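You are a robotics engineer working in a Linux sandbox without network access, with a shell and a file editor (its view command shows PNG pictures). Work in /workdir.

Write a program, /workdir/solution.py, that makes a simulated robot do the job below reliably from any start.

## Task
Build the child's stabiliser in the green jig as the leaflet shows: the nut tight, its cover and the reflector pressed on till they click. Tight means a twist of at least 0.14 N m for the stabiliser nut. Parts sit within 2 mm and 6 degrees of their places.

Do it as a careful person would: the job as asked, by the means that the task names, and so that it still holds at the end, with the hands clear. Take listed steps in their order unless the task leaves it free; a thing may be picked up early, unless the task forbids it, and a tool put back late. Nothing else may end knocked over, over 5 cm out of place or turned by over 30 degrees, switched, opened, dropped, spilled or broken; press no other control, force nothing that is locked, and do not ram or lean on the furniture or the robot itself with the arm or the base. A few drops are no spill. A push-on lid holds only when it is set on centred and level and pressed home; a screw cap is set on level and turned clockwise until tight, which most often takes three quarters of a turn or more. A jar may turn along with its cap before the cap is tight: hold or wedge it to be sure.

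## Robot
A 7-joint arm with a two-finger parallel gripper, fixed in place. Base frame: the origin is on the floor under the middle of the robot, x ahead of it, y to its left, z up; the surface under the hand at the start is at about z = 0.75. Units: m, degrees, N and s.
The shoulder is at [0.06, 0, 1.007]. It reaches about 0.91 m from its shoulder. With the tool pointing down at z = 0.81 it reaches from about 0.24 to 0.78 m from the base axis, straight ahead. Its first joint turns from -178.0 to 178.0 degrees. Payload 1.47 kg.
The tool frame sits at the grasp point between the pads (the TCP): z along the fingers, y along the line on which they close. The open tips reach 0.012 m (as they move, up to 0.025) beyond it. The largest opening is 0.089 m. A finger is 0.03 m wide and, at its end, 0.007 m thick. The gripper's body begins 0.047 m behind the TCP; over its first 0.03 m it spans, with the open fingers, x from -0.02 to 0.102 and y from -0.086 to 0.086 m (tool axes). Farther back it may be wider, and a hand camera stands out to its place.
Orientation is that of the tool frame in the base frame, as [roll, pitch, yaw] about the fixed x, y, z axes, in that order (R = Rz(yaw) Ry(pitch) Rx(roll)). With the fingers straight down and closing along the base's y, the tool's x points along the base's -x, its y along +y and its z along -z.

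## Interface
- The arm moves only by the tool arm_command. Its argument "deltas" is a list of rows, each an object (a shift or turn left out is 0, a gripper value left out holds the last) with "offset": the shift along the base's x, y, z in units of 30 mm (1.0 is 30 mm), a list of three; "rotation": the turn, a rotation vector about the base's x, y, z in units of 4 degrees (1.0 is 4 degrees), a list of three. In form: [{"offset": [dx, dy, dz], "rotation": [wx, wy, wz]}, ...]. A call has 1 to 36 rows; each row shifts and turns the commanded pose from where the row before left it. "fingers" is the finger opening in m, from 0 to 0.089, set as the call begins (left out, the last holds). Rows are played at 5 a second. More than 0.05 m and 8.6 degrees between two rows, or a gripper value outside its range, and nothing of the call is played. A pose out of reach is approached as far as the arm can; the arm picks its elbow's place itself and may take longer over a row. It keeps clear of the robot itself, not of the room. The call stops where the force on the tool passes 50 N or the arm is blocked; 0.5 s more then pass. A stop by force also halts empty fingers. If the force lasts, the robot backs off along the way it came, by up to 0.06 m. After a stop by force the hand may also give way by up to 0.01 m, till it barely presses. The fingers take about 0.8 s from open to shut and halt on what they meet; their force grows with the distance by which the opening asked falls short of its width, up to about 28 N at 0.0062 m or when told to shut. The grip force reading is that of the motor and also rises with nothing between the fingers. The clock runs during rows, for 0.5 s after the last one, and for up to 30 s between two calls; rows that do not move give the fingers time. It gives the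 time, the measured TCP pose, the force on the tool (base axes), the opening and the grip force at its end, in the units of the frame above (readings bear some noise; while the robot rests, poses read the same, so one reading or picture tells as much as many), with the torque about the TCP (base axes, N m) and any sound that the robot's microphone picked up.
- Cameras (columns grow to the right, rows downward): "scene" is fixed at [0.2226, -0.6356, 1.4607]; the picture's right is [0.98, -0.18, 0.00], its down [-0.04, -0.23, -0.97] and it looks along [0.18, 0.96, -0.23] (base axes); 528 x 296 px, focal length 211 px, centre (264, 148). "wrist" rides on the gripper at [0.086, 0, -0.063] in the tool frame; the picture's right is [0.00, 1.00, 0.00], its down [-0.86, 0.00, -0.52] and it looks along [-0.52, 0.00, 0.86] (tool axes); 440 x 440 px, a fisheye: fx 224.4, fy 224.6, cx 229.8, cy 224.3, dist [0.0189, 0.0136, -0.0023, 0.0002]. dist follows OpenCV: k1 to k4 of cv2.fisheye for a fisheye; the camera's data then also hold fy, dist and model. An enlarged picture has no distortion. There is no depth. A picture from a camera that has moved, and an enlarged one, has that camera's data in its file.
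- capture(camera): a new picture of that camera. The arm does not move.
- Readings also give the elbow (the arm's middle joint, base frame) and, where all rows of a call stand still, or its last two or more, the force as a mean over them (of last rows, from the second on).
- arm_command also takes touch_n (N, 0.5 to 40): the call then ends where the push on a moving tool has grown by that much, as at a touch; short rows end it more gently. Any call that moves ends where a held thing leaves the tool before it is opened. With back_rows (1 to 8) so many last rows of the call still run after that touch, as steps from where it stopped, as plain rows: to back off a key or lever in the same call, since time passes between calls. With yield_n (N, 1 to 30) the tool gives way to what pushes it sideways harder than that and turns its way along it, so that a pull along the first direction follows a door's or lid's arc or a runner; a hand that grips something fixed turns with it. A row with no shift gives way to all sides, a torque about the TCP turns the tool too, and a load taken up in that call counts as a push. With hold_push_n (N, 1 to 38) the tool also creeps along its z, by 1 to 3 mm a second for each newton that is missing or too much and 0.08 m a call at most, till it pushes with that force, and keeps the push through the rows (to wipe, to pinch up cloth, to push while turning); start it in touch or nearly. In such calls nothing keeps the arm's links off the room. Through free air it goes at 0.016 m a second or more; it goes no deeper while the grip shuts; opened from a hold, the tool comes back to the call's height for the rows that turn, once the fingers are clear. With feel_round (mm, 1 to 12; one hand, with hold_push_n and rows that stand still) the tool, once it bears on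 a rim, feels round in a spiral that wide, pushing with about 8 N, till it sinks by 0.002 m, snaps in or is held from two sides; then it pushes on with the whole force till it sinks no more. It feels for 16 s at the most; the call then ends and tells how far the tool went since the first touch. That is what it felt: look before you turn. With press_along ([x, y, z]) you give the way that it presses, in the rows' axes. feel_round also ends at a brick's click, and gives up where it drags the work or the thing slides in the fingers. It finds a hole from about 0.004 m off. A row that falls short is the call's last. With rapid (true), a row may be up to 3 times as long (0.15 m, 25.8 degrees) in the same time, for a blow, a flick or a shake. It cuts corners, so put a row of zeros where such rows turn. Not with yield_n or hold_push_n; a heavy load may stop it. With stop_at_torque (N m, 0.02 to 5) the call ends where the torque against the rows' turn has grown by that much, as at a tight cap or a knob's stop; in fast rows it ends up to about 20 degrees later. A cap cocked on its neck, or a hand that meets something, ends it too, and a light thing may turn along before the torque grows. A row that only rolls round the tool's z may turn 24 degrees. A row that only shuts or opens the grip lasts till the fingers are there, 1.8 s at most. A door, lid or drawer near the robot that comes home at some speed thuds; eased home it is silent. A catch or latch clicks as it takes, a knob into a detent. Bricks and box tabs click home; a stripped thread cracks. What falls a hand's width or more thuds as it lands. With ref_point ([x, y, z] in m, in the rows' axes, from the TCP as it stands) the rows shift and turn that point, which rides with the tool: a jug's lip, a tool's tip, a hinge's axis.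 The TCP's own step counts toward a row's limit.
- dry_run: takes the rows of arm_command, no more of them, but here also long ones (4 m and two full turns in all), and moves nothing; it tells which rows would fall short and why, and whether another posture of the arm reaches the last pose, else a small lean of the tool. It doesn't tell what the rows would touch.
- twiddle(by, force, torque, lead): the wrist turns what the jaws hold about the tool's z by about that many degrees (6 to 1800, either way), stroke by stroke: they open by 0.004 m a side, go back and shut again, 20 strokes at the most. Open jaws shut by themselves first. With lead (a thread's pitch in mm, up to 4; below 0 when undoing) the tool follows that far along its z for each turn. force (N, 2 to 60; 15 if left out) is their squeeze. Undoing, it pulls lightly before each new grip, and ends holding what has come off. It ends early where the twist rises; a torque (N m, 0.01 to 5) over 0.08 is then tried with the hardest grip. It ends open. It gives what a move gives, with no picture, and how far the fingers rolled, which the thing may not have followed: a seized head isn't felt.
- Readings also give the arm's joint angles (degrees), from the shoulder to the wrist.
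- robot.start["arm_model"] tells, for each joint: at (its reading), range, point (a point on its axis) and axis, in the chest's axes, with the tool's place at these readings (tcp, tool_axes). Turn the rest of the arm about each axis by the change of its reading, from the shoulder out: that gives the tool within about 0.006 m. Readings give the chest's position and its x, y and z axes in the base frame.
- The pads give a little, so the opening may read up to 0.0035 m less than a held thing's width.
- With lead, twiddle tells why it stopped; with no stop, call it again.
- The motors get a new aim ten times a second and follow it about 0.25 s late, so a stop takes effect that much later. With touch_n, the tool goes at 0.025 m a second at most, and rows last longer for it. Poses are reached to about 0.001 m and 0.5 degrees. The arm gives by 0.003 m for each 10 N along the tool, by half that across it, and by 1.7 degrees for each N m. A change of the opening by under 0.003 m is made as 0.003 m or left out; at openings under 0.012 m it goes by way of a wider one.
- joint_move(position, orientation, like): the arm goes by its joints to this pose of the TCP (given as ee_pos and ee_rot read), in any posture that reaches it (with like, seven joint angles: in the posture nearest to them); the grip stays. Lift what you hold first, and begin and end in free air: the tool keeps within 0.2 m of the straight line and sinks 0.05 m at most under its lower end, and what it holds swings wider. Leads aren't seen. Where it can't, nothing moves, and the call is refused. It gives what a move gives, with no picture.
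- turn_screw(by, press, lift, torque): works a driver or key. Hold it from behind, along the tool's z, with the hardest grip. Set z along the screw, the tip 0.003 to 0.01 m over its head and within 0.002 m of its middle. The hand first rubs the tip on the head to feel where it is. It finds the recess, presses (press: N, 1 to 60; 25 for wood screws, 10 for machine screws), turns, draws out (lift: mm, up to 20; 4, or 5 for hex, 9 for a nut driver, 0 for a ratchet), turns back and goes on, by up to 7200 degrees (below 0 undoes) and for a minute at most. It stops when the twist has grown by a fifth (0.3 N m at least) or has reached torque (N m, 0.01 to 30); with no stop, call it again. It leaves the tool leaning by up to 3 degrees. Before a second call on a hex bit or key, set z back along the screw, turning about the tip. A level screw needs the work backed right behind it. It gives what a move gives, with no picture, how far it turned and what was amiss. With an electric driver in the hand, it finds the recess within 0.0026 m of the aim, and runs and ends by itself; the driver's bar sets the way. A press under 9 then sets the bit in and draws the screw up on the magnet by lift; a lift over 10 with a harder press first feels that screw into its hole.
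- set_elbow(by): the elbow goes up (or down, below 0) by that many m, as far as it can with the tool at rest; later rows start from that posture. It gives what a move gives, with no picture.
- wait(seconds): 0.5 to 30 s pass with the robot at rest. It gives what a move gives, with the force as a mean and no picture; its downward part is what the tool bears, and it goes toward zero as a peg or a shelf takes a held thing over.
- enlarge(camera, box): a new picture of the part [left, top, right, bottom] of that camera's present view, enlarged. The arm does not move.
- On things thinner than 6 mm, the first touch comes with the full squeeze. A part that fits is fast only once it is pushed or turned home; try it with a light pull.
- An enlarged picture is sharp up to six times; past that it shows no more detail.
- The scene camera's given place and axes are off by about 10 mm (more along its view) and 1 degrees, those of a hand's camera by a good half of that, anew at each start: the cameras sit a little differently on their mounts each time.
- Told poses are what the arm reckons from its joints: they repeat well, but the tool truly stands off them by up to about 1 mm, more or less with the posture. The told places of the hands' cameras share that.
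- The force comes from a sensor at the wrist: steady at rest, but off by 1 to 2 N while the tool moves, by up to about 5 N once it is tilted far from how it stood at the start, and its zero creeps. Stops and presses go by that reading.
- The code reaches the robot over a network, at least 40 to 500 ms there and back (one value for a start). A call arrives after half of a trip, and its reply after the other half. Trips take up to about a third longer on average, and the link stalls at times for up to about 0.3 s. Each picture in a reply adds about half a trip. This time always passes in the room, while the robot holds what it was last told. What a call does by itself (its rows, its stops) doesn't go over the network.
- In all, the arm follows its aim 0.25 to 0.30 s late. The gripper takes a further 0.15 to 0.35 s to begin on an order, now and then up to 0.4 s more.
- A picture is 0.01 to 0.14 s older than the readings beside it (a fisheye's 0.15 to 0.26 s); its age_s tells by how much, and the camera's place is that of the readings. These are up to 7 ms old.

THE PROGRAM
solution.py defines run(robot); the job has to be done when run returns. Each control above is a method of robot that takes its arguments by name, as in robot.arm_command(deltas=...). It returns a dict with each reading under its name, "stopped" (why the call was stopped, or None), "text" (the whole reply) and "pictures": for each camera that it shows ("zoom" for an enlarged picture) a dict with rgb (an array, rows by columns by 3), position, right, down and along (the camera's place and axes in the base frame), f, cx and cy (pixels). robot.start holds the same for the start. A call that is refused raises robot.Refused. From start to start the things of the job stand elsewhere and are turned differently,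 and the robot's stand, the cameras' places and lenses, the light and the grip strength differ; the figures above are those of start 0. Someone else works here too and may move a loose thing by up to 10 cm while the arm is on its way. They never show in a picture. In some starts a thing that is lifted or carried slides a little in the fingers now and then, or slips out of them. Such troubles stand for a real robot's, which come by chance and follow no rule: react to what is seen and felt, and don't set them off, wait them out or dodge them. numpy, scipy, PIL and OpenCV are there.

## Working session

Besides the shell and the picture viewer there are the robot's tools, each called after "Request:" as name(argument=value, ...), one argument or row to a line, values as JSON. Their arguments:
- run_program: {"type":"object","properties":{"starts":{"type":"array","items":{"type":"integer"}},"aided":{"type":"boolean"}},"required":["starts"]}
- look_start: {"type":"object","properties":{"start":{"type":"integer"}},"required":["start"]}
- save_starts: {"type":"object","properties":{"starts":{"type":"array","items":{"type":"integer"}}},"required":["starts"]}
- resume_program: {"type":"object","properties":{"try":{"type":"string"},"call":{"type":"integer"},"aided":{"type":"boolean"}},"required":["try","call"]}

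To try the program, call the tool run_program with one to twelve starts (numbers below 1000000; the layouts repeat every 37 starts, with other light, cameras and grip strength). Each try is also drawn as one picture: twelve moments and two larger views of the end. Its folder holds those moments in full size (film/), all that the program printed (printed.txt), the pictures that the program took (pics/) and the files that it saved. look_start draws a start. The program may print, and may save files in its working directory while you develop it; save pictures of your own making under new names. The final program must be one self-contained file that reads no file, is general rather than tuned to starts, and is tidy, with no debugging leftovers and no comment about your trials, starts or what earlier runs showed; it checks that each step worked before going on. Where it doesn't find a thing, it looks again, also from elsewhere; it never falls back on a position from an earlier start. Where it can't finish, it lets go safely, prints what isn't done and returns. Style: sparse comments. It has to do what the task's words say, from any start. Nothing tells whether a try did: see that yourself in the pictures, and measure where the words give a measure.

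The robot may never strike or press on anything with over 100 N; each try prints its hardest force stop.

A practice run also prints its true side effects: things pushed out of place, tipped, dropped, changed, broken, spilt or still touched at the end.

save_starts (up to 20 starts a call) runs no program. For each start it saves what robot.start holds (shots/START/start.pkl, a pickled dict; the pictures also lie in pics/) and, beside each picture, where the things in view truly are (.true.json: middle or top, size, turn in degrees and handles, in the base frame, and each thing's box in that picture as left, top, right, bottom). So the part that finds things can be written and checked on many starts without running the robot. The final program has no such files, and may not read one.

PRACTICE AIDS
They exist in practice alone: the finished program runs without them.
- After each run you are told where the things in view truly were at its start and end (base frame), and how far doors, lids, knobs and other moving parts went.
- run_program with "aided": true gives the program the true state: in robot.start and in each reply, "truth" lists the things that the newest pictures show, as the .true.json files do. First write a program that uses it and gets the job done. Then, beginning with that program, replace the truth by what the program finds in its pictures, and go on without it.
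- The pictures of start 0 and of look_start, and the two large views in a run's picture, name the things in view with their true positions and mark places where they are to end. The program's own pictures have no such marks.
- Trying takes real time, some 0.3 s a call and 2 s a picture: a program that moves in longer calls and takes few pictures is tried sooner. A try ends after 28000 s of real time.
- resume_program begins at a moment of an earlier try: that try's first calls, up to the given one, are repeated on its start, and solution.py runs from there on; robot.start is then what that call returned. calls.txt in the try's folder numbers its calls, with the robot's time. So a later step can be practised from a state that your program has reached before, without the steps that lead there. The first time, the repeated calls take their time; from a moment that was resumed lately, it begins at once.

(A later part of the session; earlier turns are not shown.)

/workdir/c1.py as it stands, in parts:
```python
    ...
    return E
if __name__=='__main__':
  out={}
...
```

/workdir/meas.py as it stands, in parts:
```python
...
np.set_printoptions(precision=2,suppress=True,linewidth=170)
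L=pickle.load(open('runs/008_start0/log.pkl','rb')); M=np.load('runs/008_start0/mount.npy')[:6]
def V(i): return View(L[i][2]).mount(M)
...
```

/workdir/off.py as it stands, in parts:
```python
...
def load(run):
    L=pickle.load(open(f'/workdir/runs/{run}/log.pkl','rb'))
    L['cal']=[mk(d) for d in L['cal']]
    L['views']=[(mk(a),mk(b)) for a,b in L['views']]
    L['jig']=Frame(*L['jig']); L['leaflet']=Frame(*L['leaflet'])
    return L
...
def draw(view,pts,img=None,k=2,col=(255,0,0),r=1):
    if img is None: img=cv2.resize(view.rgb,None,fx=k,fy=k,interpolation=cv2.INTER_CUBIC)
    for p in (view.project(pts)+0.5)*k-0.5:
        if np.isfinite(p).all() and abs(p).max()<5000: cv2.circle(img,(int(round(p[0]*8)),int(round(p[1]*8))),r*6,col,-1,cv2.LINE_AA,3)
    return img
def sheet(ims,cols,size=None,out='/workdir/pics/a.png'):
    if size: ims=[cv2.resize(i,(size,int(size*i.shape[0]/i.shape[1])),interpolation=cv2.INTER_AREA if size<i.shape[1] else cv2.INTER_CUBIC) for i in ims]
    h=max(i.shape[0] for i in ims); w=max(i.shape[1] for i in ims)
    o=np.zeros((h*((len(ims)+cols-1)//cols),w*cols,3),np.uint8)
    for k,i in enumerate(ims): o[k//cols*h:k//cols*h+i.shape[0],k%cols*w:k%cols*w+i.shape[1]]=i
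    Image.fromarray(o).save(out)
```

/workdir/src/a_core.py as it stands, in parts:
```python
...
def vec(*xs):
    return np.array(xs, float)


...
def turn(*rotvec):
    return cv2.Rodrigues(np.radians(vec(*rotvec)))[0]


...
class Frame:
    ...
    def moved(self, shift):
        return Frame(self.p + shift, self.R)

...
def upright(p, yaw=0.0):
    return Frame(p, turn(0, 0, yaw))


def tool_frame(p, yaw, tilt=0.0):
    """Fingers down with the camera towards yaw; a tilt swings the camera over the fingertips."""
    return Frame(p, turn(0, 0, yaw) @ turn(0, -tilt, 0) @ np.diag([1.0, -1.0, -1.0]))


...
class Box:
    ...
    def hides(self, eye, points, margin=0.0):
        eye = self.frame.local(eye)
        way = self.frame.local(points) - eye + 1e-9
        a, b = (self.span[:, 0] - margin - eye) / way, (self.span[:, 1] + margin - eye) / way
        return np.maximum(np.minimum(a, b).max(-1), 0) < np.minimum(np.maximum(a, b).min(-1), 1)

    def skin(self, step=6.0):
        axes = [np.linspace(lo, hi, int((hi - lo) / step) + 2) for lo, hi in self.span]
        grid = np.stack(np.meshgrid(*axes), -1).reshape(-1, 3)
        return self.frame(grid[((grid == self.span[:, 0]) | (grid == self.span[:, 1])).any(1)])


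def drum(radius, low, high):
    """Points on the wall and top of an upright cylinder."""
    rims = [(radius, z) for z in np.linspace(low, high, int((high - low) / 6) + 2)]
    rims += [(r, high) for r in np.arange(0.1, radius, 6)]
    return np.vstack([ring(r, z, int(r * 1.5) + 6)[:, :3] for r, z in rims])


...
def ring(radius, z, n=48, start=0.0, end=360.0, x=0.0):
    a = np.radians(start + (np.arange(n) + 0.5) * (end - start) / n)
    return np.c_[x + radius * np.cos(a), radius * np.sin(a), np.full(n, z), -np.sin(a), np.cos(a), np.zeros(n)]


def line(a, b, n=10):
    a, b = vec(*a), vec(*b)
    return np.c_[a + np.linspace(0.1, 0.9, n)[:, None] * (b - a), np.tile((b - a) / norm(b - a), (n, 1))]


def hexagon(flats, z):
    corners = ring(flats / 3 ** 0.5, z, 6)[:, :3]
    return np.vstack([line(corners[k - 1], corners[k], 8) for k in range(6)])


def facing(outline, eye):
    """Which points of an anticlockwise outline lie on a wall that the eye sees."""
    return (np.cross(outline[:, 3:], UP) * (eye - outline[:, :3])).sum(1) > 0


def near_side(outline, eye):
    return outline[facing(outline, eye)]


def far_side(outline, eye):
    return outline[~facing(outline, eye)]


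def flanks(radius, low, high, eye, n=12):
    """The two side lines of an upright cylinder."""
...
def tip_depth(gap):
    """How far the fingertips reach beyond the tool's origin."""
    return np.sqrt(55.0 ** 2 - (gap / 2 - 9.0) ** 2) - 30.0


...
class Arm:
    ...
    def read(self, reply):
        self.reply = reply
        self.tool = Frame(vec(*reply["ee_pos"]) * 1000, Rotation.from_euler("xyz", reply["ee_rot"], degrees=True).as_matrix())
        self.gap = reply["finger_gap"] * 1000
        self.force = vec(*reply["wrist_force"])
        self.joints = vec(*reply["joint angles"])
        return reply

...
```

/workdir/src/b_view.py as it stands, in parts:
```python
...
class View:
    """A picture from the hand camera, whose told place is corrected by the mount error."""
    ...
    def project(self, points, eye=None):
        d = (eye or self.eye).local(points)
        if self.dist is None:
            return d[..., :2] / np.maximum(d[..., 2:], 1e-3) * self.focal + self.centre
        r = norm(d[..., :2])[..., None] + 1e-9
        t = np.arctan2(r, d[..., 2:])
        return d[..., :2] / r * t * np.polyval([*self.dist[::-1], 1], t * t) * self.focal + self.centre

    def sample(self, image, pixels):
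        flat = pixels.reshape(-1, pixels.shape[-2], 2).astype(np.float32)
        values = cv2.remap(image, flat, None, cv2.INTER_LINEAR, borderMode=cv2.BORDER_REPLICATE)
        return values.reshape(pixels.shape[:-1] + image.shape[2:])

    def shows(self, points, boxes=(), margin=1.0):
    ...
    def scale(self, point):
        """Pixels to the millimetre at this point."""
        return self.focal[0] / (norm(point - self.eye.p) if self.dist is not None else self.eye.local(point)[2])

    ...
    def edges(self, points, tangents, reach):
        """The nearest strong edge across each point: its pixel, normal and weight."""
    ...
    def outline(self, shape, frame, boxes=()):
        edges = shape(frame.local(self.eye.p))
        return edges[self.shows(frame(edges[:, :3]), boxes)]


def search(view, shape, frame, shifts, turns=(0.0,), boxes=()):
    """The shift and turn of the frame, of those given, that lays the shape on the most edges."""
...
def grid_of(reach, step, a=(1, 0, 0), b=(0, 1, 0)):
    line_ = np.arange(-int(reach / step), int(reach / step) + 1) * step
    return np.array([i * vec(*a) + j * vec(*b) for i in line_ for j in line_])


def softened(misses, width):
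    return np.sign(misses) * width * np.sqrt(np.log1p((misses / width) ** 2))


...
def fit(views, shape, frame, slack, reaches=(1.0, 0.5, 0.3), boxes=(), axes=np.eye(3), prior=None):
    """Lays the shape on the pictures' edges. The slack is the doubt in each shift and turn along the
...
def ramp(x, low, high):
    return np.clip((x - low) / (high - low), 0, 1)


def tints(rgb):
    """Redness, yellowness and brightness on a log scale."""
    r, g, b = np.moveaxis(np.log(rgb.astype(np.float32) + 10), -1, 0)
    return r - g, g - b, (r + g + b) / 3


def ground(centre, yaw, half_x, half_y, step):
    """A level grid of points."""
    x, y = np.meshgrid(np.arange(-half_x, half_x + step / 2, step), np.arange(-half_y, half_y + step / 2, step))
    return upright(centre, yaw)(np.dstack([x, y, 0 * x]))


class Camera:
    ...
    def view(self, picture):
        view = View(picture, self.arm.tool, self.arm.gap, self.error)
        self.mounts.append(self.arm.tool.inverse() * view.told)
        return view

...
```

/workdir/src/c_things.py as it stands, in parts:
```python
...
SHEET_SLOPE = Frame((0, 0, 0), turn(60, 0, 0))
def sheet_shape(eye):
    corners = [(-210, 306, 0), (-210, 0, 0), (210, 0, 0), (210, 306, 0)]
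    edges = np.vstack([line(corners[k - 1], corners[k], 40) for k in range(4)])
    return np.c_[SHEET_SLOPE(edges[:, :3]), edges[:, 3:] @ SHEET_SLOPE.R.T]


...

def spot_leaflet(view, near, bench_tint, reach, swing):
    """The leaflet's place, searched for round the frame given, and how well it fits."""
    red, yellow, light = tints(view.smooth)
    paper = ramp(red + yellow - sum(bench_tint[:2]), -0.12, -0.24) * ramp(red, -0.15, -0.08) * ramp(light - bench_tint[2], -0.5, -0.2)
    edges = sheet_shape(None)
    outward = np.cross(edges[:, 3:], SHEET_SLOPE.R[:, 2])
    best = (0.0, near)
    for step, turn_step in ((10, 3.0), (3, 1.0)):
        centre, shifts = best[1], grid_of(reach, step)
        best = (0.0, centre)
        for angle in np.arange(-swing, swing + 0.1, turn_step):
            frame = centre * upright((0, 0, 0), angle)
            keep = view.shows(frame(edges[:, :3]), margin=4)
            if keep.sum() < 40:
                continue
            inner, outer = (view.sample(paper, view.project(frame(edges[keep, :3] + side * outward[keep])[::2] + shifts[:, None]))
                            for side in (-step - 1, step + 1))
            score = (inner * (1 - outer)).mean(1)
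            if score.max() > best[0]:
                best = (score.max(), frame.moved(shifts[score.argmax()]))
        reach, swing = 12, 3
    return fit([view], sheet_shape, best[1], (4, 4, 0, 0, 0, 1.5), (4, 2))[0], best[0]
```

View /workdir/pics/a.png

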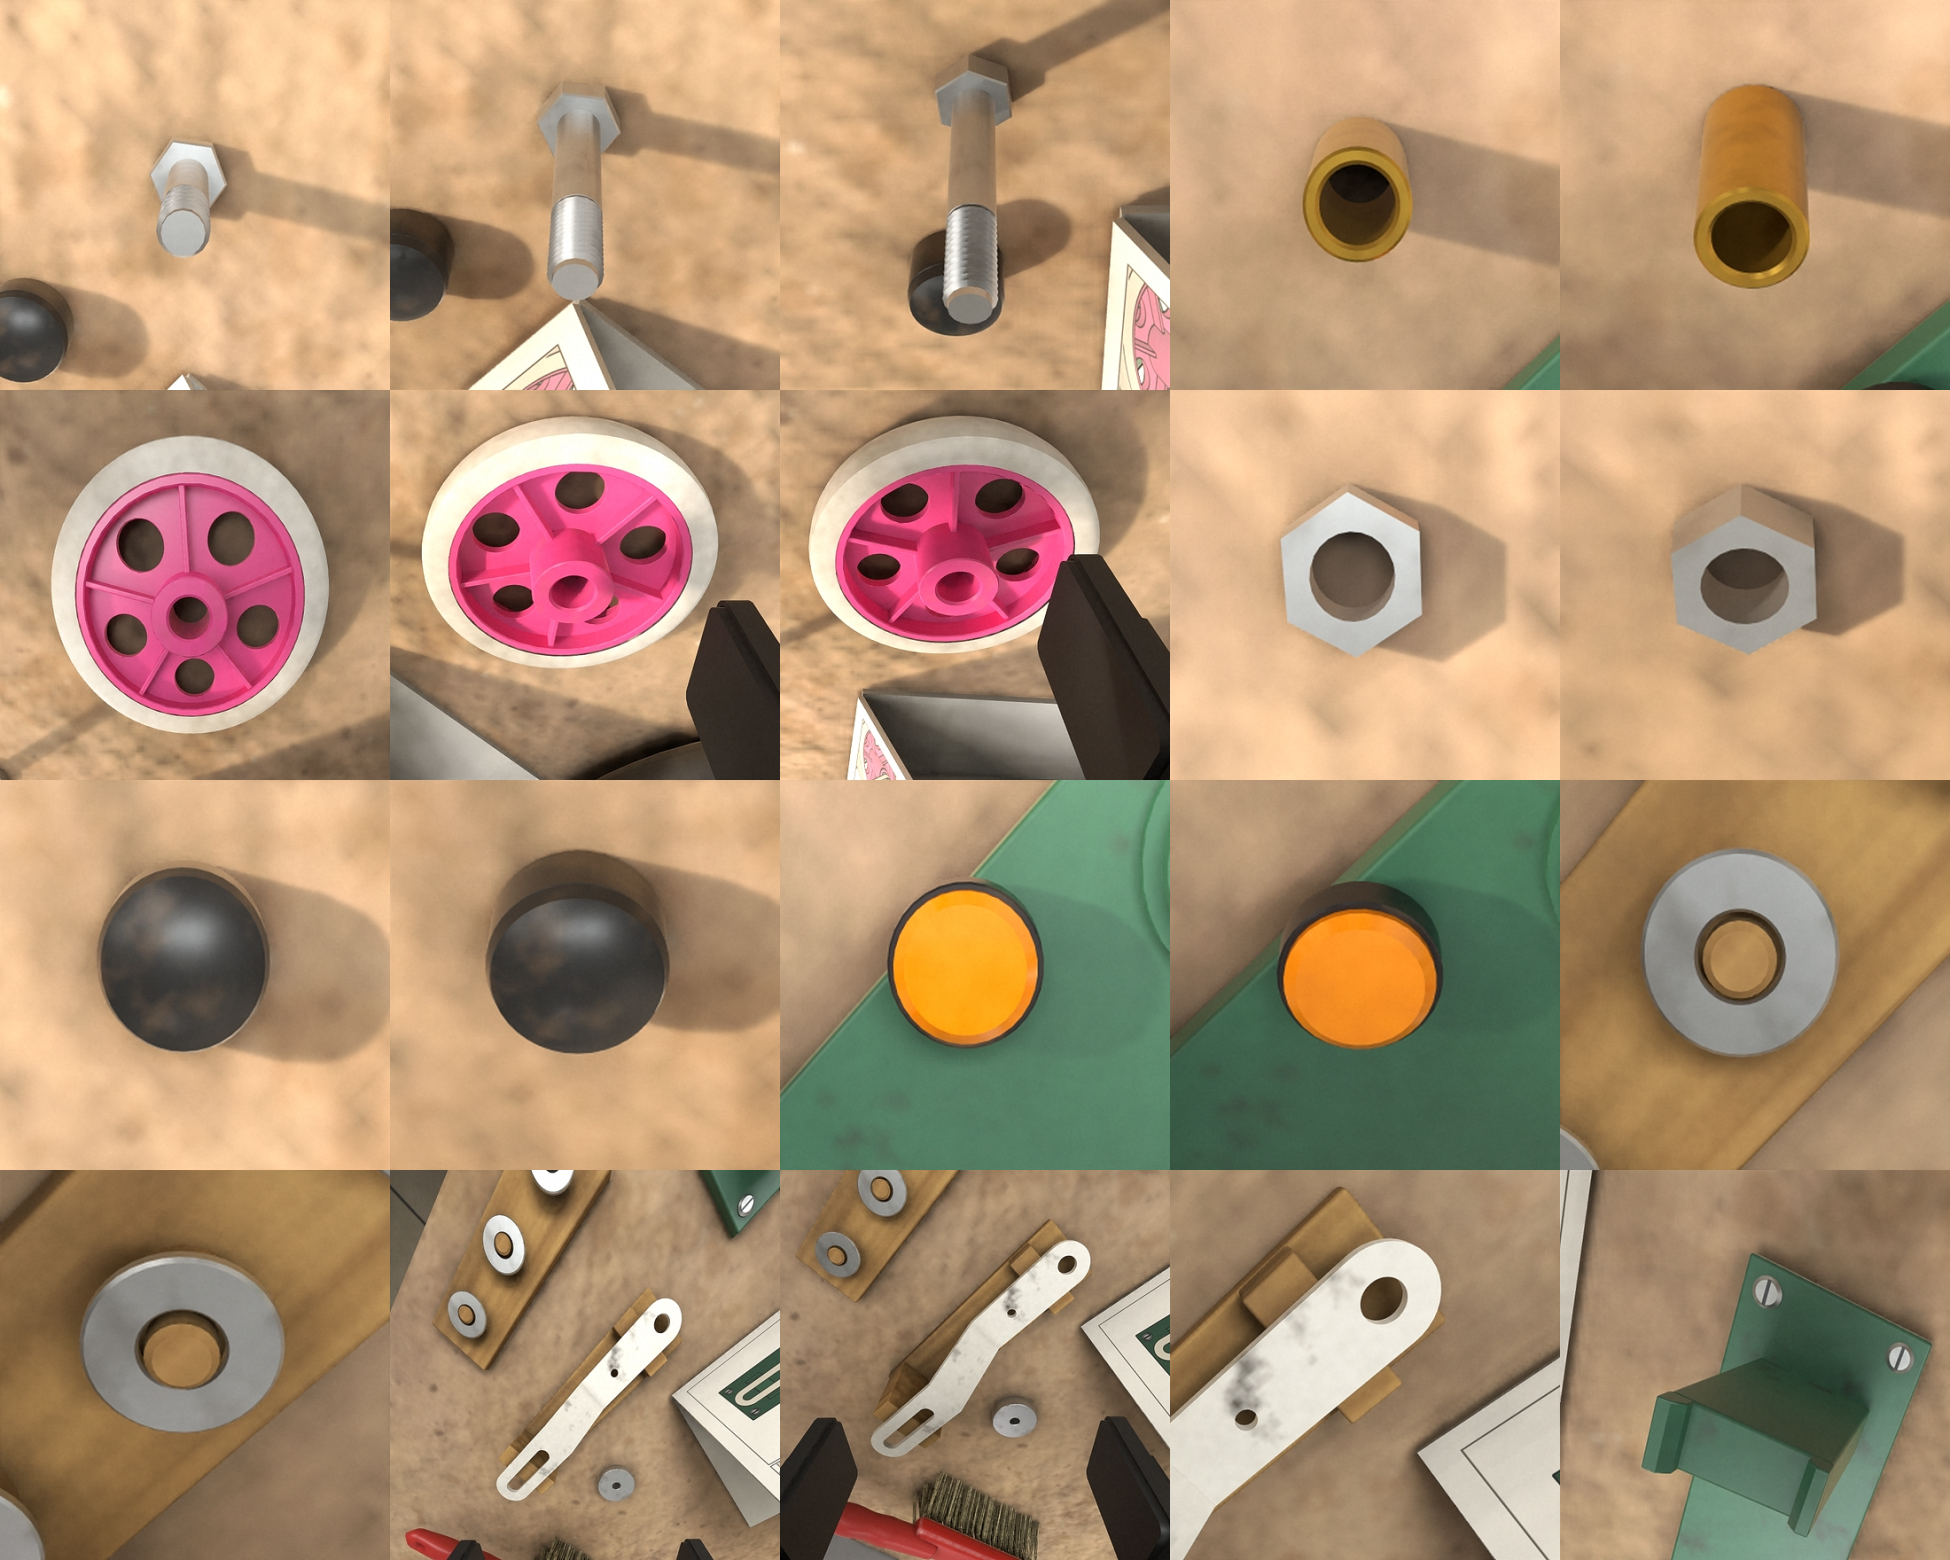

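```bash
cd /workdir && cat lay.py; ls shots/3 shots/3/pics; cat runs/010_start3/printed.txt | tail -5
```

```text
import json,pickle,sys,glob
for s in map(int,sys.argv[1:]):
    d=pickle.load(open(f'shots/{s}/start.pkl','rb'))
    print('start',s,d['ee_pos'],d['ee_rot'],d['joint angles'],d['chest position'],d['chest axes'][0], d['pictures']['scene']['position'])
    t={}
    for c in ('scene','wrist'):
        for x in json.load(open(f'shots/{s}/pics/000_{c}.true.json'))['things']:
            k=(x['name'],tuple(x['centre']))
            t.setdefault(k,[x,''])
            if 'box' in x: t[k][1]+=c[0]
    for k,(x,v) in t.items(): print('   ',x['name'].ljust(28),x['centre'],x['size'],x['yaw'],x['tilt'],x['foot_top_z'],v, {a:b for a,b in x.items() if a not in ('name','centre','size','yaw','tilt','foot_top_z','box')})
shots/3:
pics
start.pkl

shots/3/pics:
000_scene.json
000_scene.png
000_scene.true.json
000_wrist.json
000_wrist.png
000_wrist.true.json
    self.find_leaflet(wide)
    ~~~~~~~~~~~~~~~~~^^^^^^
  File "solution.py", line 658, in find_leaflet
    raise Trouble("the leaflet was not found")
<run_path>.Trouble: the leaflet was not found
```

View /workdir/pics/a.png

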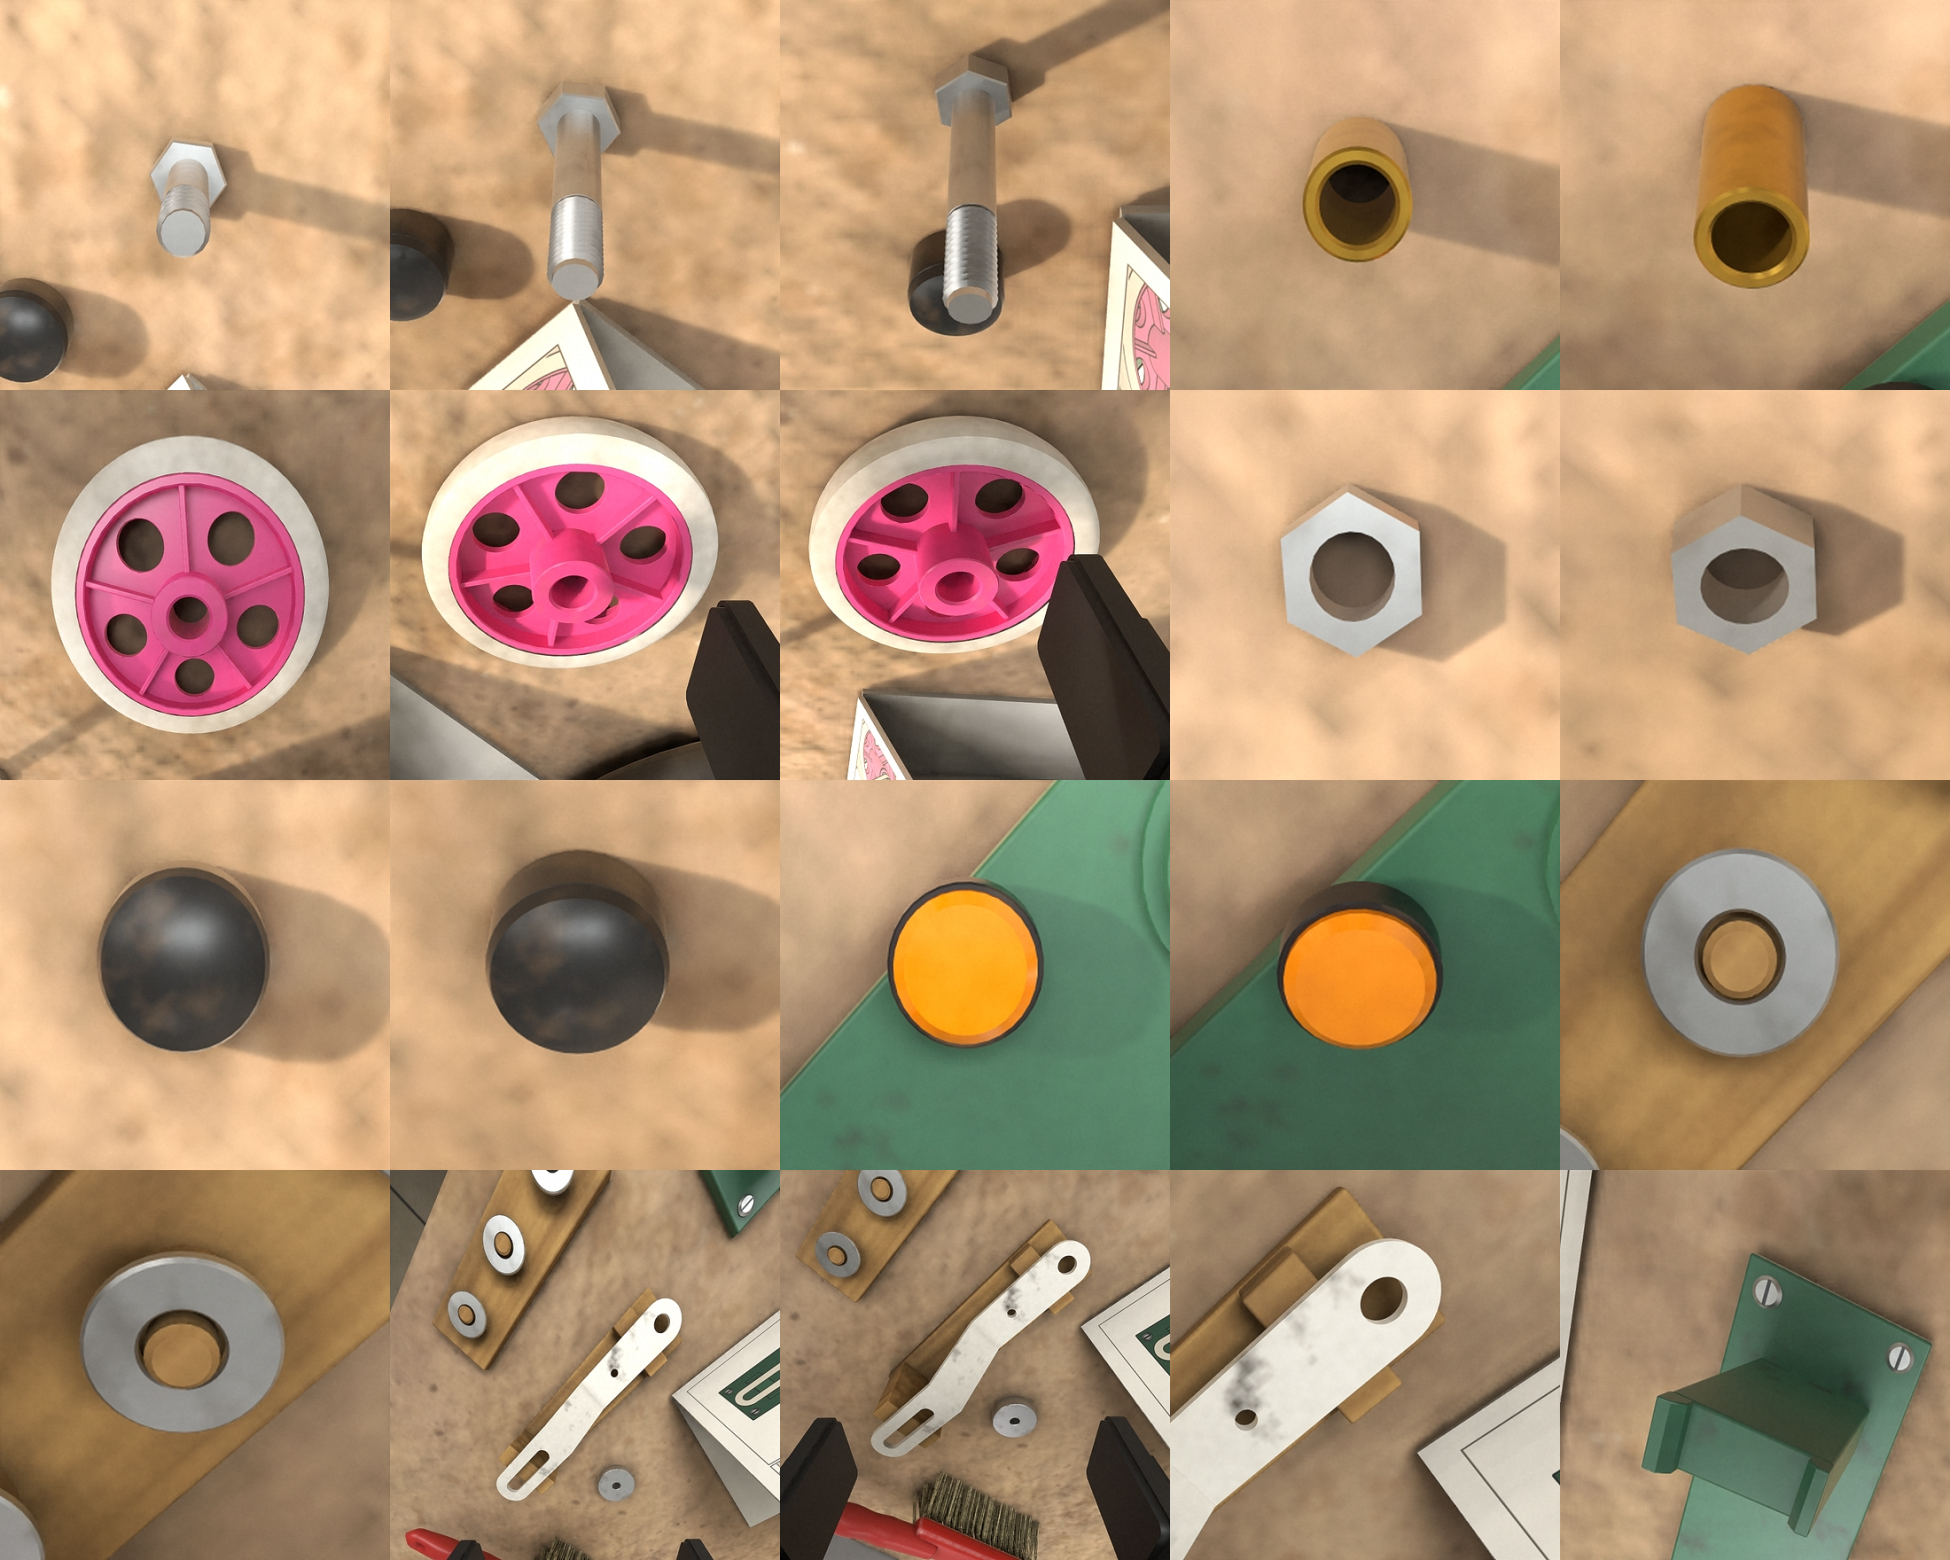

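```bash
cd /workdir && cat runs/010_start3/pics/008_wrist.json; cat >> off.py <<'EOF'
import json
def pic(path,E=Frame((0,0,0)),gap=88):
    d=json.load(open(path+'.json')); d=dict(d); d['rgb']=np.array(Image.open(path+'.png').convert('RGB'))
    return d
EOF
cat > c6.py <<'EOF'
from off import *
ims=[]
for run,J in (('010_start3',None),('010_start6',None),('010_start1',None)):
    d=pic(f'runs/{run}/pics/008_wrist')
    rgb=d['rgb']; sm=cv2.GaussianBlur(rgb.astype(np.float32),(0,0),.8)
    red,yellow,light=tints(sm)
    print(run,[ (round(float(red[y,x]),2),round(float(yellow[y,x]),2),round(float(light[y,x]),2)) for x,y in ((200,230),(100,170),(330,20),(400,50),(150,90),(120,30),(260,140),(300,150))])
    ims+= [rgb,np.dstack([(ramp(red+yellow,0.5,-0.1)*255).astype(np.uint8)]*3)]
sheet(ims,6,300)
EOF
python3 c6.py
```

```text
{"position": [0.3414, 0.4146, 1.1993], "right": [0.8273, -0.5618, 0.0002], "down": [-0.5513, -0.8116, 0.1936], "along": [-0.1087, -0.1603, -0.9811], "f": 224.4, "cx": 229.8, "cy": 224.3, "fy": 224.6, "dist": [0.0189, 0.0136, -0.0023, 0.0002], "model": "fisheye", "age_s": 0.166}010_start3 [(0.21, 0.26, 4.71), (0.2, 0.25, 4.79), (0.01, 0.06, 5.48), (0.01, 0.04, 5.47), (0.28, -0.04, 4.98), (0.02, 0.04, 5.47), (0.03, 0.08, 5.18), (0.04, 0.09, 5.18)]
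010_start6 [(0.16, 0.22, 5.04), (0.18, 0.25, 4.83), (-0.01, 0.05, 5.5), (0.16, 0.26, 5.04), (-0.0, 0.05, 5.49), (-0.01, 0.04, 5.54), (0.17, 0.25, 4.81), (0.17, 0.25, 4.93)]
010_start1 [(0.06, 0.15, 4.7), (0.15, 0.2, 5.29), (0.05, 0.13, 5.07), (0.16, 0.22, 5.19), (-0.01, 0.04, 5.4), (-0.0, 0.04, 5.54), (0.02, 0.22, 4.94), (0.16, 0.23, 5.02)]
```

View /workdir/pics/a.png

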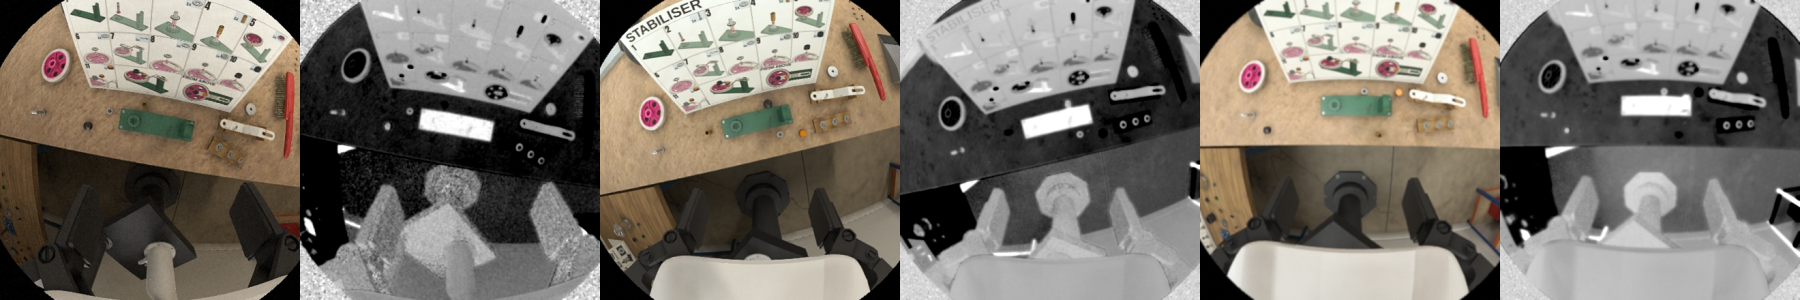

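```bash
cd /workdir && cat > m4.py <<'EOF'
from off import *
L=pickle.load(open('runs/008_start0/log.pkl','rb'))
E=Frame((3.58,3.89,4.37),turn(0.36,-0.73,0.37))
def V(k):
    t,l,p=L[k]
    tool=Frame(vec(*l['ee_pos'])*1e3,Rotation.from_euler('xyz',l['ee_rot'],degrees=True).as_matrix())
    return View(p,tool,88,E)
def ortho(view,frame,z,half,res=0.08):
    g=ground((0,0,z),0,half,half,res)[::-1]
    return view.sample(view.rgb,view.project(frame(g)))
def rings(views,frame,guess,reach=0.5,side=None):
    """fit radius,z of each ring + common centre"""
    x=np.r_[frame.p[:2],np.ravel(guess)]
    n=len(guess)
    def pts(x,k): return ring(x[2+2*k],x[3+2*k],96)+np.r_[x[:2],750,0,0,0]
    for rc in (reach*2,reach,reach/2):
        D=[]
        for v in views:
            for k in range(n):
                e=pts(x,k); keep=v.shows(e[:,:3])
                if side and side[k]: keep&=facing(e,v.eye.p)==(side[k]>0)
                D.append((v,k,keep)+v.edges(e[keep,:3],e[keep,3:],rc))
        f=lambda x:np.concatenate([softened(((v.project(pts(x,k)[keep,:3])-px)*ac).sum(1)/v.scale(frame.p),rc/2)*w for v,k,keep,px,ac,w in D])
        x=least_squares(f,x,method='lm').x
    return x,np.median(abs(f(x)))
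if __name__=='__main__':
  import json
  T={}
  for c in ('scene','wrist'):
    for t in json.load(open(f'shots/0/pics/000_{c}.true.json'))['things']: T.setdefault(t['name'],t['centre'])
  print(T)
  def centre(ks,z):
    P=[]
    v=V(ks[0]); d=v.eye.R@np.r_[(vec(219.5,219.5)-v.centre)/v.focal,1]; return v.eye.p+d*(750+z-v.eye.p[2])/d[2]
  for name,ks,g,side in (('bolt',(39,40,41),[(4,65),(5,64)],(0,-1)),('bush',(42,43,44),[(5.3,33.5),(7.5,33.5)],(0,-1)),('wheel',(45,46,47),[(7.85,33),(14.7,33),(46.9,21.2),(57.5,16)],(0,0,0,-1)),
      ('nut',(48,49,50),[(5.3,8.3)],None),('cover',(51,52,53),[(12.2,15),(13,1),(12.4,15)],(1,1,-1)),('refl',(54,55,56),[(10.5,13.8),(11.5,7)],(0,1)),('washer',(57,58,59),[(12.5,22.3),(5.5,22.5)],(0,1))):
    views=[V(k) for k in ks]; F=Frame((*centre(ks,g[0][1]/2)[:2],750))
    sh=lambda eye:np.vstack([ring(*g[0])]+([ring(*g[1])] if name in('bush','wheel','washer') else [])+([ring(*g[2])] if name=='wheel' else []))
    F=search(views[0],sh,F,grid_of(14,0.3))
    print(name,*rings(views,F,g,0.4,side))
EOF
python3 m4.py
```

```text
{'stabiliser axle bolt': [0.354, 0.504, 0.782], 'brass wheel bush': [0.424, 0.278, 0.767], 'pink stabiliser wheel': [0.371, 0.655, 0.766], 'white stabiliser leg': [0.699, 0.15, 0.79], 'stabiliser nut': [0.267, 0.482, 0.754], 'black nut cover': [0.393, 0.458, 0.759], 'round orange reflector': [0.473, 0.3, 0.765], 'stabiliser leaflet': [0.625, 0.425, 0.883]}
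bolt [354.48 504.22   3.99  65.51   4.74  64.19] 0.07194897934803139
bush [424.82 278.51   5.3   33.3    7.66  33.39] 0.06861337863108434
wheel [370.93 654.79   7.81  32.77  14.72  33.04  46.95  21.01  57.36  18.11] 0.08840112710380893
nut [267.63 482.29   5.28   8.43] 0.0579178893149682
cover [392.93 458.05  13.02  16.84  12.7    0.55  12.03  15.18] 0.050339418817198694
refl [473.5  300.51  10.21  16.53  11.05   7.31] 0.010369898476589444
washer [608.14 104.13  12.47  22.25   5.71  22.92] 0.04651225732581199
```

```bash
cd /workdir && python3 - <<'EOF'
s=open('src/c_things.py').read()
a=s.index("def spot_leaflet")
s=s[:a]+'''def spot_leaflet(view, near, bench_tint, reach, swing):
    """The leaflet's place, searched for round the frame given, or None."""
    red, yellow, light = tints(view.smooth)
    paper = ramp(red + yellow - sum(bench_tint[:2]), -0.12, -0.24) * ramp(red, -0.15, -0.08) * ramp(light - bench_tint[2], -0.5, -0.2)
    edges = sheet_shape(None)
    outward = np.cross(edges[:, 3:], SHEET_SLOPE.R[:, 2])
    scores, frames = [], [near]
    for step, turn_step in ((10, 3.0), (3, 1.0)):
        best, shifts = (0.0, frames[-1]), grid_of(reach, step)
        for angle in np.arange(-swing, swing + 0.1, turn_step):
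            frame = frames[-1] * upright((0, 0, 0), angle)
            inner, outer = (view.sample(paper, view.project(frame(edges[::2, :3] + side * outward[::2]) + shifts[:, None]))
                            for side in (-step - 3, step + 3))
            score = (inner * (1 - outer)).mean(1)
            if score.max() > best[0]:
                best = (score.max(), frame.moved(shifts[score.argmax()]))
        scores.append(best[0])
        frames.append(best[1])
        reach, swing = 12, 3
    return fit([view], sheet_shape, frames[-1], (4, 4, 0, 0, 0, 1.5), (4, 2))[0] if max(scores) > 0.4 else None
'''
s=s.replace('''    corners = [(-210, 306, 0), (-210, 0, 0), (210, 0, 0), (210, 306, 0)]
    edges = np.vstack([line(corners[k - 1], corners[k], 40) for k in range(4)])''','''    corners = [(-210, 220, 0), (-210, 0, 0), (210, 0, 0), (210, 220, 0)]
    edges = np.vstack([line(a, b, 40) for a, b in zip(corners, corners[1:])])''')
open('src/c_things.py','w').write(s)
EOF
cat > src/c_units.py <<'EOF'
# A part's frame lies at the foot of its axis.
def can(radius, low, high, eye):
    top, foot = ring(radius, high), ring(radius, low)
    return np.vstack([top if eye[2] > high else near_side(top, eye), foot if eye[2] < low else near_side(foot, eye),
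                      flanks(radius, low, high, eye)])


def bolt_shape(eye):
    head = hexagon(16.9, 6.4)
    head = head[~Box((-5, 5), (-5, 5), (6.4, 65)).hides(eye, head[:, :3])]
    if eye[2] < 65:
        return np.vstack([head, near_side(hexagon(16.9, 0), eye), near_side(ring(4.4, 64.7, 24), eye), flanks(4.9, 8, 63, eye, 20)])
    return np.vstack([head, tip_shape(eye - (0, 0, 65)) + (0, 0, 65, 0, 0, 0), flanks(4.9, 42, 62, eye)])


def tip_shape(eye):
    return np.vstack([ring(4.0, 0, 32), near_side(ring(4.85, -0.9, 32), eye)])


def washer_shape(eye):
    return np.vstack([ring(12.4, 2.4, 64), ring(5.55, 2.5, 40)])


def bush_shape(eye):
    if eye[2] < 34:
        return can(7.5, 0.3, 33.7, eye)
    return np.vstack([ring(5.3, 33.4), far_side(ring(7.5, 33.5), eye), flanks(7.5, 8, 32, eye)])


def wheel_shape(eye):
    rim = ring(46.95, 21.0, 96)
    return np.vstack([ring(7.8, 32.8), ring(14.7, 33.0), rim[~Box((-14, 14), (-14, 14), (0, 33)).hides(eye, rim[:, :3])]])


def nut_shape(eye):
    return np.vstack([hexagon(16.9, 8.4), ring(5.3, 8.4, 32)])


def cover_shape(eye):
    return np.vstack([far_side(ring(12.2, 15.0, 64), eye), near_side(ring(12.85, 0.3, 64), eye), flanks(12.9, 1, 13, eye)])


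def reflector_shape(eye):
    return np.vstack([ring(10.5, 13.8, 64), near_side(ring(11.4, 7.2), eye)])


# The leg's frame lies under its bolt hole, with x towards the slot.
LEG_BEND = [(0, 0), (65, 0), (99, 36), (152, 36)]
REFLECTOR_HOLE = 42.0


def leg_shape(eye):
    edges = [ring(5.35, 4, 32), ring(2.8, 4, 16, x=REFLECTOR_HOLE), ring(12.9, 4, 24, 90, 270), ring(12.9, 40, 24, -90, 90, 152)]
    for (x0, z0), (x1, z1) in zip(LEG_BEND, LEG_BEND[1:]):
        edges += [line((x0, y, z0 + 4), (x1, y, z1 + 4), 16) for y in (-12.9, 12.9)]
    return np.vstack(edges)


LEG_BOXES = [Box((-13, 66), (-13, 13), (0, 4)), Box((97, 165), (-13, 13), (36, 40)),
             Box((0, 50), (-13, 13), (0, 4), Frame((65, 0, 0), turn(0, -46.6, 0)))]
LEG_REST = [Box((-8, 152), (-22, 22), (-20, -12)), Box((8, 32), (-22, 22), (-12, 0)), Box((122, 150), (-22, 22), (-12, 36))]
PEG_BOARD = [Box((-25, 25), (-25, 25), (-20, -10))]


class Kind:
    """The fingers close to width; their lowest corner stays above low, and they bear at the point grip."""

    def __init__(self, name, shape, radius, height, width, low, grip, period=0, tilts=(0,), boxes=None, body=None):
        self.name, self.shape, self.radius, self.height = name, shape, radius, height
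        self.width, self.low, self.grip, self.period, self.tilts = width, low, vec(*grip), period, tilts
        self.boxes = boxes or [Box((-radius, radius), (-radius, radius), (0, height))]
        self.body = drum(radius, 0, height) if body is None else body

    def hold(self, yaw, tilt):
        """The tool's frame in the part's."""
        room, c, s = self.grip[2] - self.low, np.cos(np.radians(tilt)), np.sin(np.radians(abs(tilt)))
        depth = min(14.0, room / (c + s))
        inset = min(15.0, (room - depth * c) / s) if tilt else 15.0
        tool = tool_frame(self.grip, yaw, tilt)
        return tool.moved(-tool.R @ vec(np.sign(tilt) * (inset - 15), 0, tip_depth(self.width) - depth))


LEANS = (0, 10, 20, 30, 38, 45)
BOLT = Kind("bolt", bolt_shape, 10, 65, 10, 34, (0, 0, 52), 60, LEANS, body=np.vstack([drum(10, 0, 7), drum(5, 7, 65)]))
WASHER = Kind("washer", washer_shape, 12.5, 2.5, 25, -2.0, (0, 0, 1.25))
BUSH = Kind("bush", bush_shape, 7.5, 34, 15, 10, (0, 0, 24), 0, LEANS)
WHEEL = Kind("wheel", wheel_shape, 58, 33, 30, 21, (0, 0, 28), 0, LEANS, body=np.vstack([drum(58, 0, 22), drum(15, 22, 33)]))
LEG = Kind("leg", leg_shape, 90, 40, 26, -7, (58, 0, 2), 360, (0, -10, 10, -20, 20, -30, 30), LEG_BOXES,
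           np.vstack([box.skin() for box in LEG_BOXES]))
NUT = Kind("nut", nut_shape, 10, 8.4, 17, 1.6, (0, 0, 5.5), 60, LEANS)
COVER = Kind("cover", cover_shape, 13, 18, 26, 3, (0, 0, 9), 0, LEANS)
REFLECTOR = Kind("reflector", reflector_shape, 11.5, 15, 23, 7.6, (0, 0, 11), 0, LEANS)


class Part:
    def __init__(self, kind, frame):
        self.kind, self.frame = kind, frame

    @property
    def middle(self):
        return self.frame(self.kind.body.mean(0))

    def points(self):
        return self.frame(self.kind.body)


EOF
cat > m5.py <<'EOF'
from m4 import *
ims=[]
for kind,ks,p in ((BOLT,(39,40,41),(354.5,504.2,750)),(BUSH,(42,43,44),(424.8,278.5,750)),(WHEEL,(45,46,47),(371,654.8,750)),(NUT,(48,49,50),(267.6,482.3,750)),(COVER,(51,52,53),(393,458,750)),(REFLECTOR,(54,55,56),(473.3,300.4,758)),(WASHER,(57,58,59),(608.1,104.1,770)),(LEG,(60,62,64),None)):
    views=[V(k) for k in ks]
    if kind is LEG:
        import json
        t=[t for t in json.load(open('shots/0/pics/000_scene.true.json'))['things'] if 'white' in t['name']][0]
        F=upright((699,150,770),t['yaw'])*Frame((-76,0,0)); F=search(views[0],kind.shape,F,grid_of(4,.5),(-1,0,1))
    else: F=search(views[0],kind.shape,upright(p),grid_of(2,.3),range(0,kind.period or 1,3))
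    sl=(2,2,2,0,0,3 if kind.period else 0)
    G,s=fit(views,kind.shape,F,sl)
    print(kind.name,G.p,round(G.yaw,1),round(s,2),[(fit([v],kind.shape,G,sl)[0].p-G.p,round(float(fit([v],kind.shape,G,sl)[1]),2)) for v in views])
    v=views[1]; ims.append(draw(v,G(v.outline(kind.shape,G)[::2,:3]),k=1))
sheet(ims,4)
EOF
python3 m5.py
```

```text
bolt [354.55 504.21 750.48] 51.7 0.87 [(array([-0.09,  0.07,  0.43]), 0.82), (array([-0.32, -0.08,  0.14]), 0.86), (array([-0.09,  0.18,  0.23]), 0.95)]
bush [424.71 278.53 750.12] 0.0 0.98 [(array([ 0.06, -0.04,  0.76]), 1.0), (array([-0.58,  0.1 ,  1.04]), 0.95), (array([-0.37,  0.25,  0.45]), 1.0)]
wheel [370.92 654.81 750.  ] 0.0 0.7 [(array([0.01, 0.08, 0.11]), 0.93), (array([ 0.24,  0.05, -0.78]), 0.81), (array([ 0.5 , -0.36, -0.39]), 0.84)]
nut [267.63 482.31 750.02] 32.2 0.97 [(array([-0.1 ,  0.19,  1.53]), 1.0), (array([-0.44, -0.  ,  0.72]), 1.0), (array([-0.31,  0.12,  0.28]), 1.0)]
cover [393.13 457.87 749.69] 0.0 0.83 [(array([ 0.63,  0.12, -3.69]), 0.75), (array([ 1.  , -0.06, -1.58]), 0.93), (array([ 0.85, -1.02, -1.65]), 0.95)]
reflector [473.3  300.7  758.12] 0.0 0.84 [(array([-0.05, -0.02,  0.89]), 0.95), (array([-2.04,  0.16,  3.29]), 0.98), (array([-2.37,  2.34,  3.32]), 0.97)]
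washer [608.   104.23 770.08] 0.0 0.95 [(array([ 0.11, -0.05, -0.97]), 0.97), (array([ 0.39,  0.03, -0.59]), 0.97), (array([-0.46,  0.54,  0.77]), 0.9)]
leg [646.46 204.62 770.45] -46.0 0.75 [(array([ 0.11, -0.15,  0.24]), 0.91), (array([-0.13,  0.08,  0.07]), 0.73), (array([-1.06,  0.66,  0.45]), 0.78)]
```

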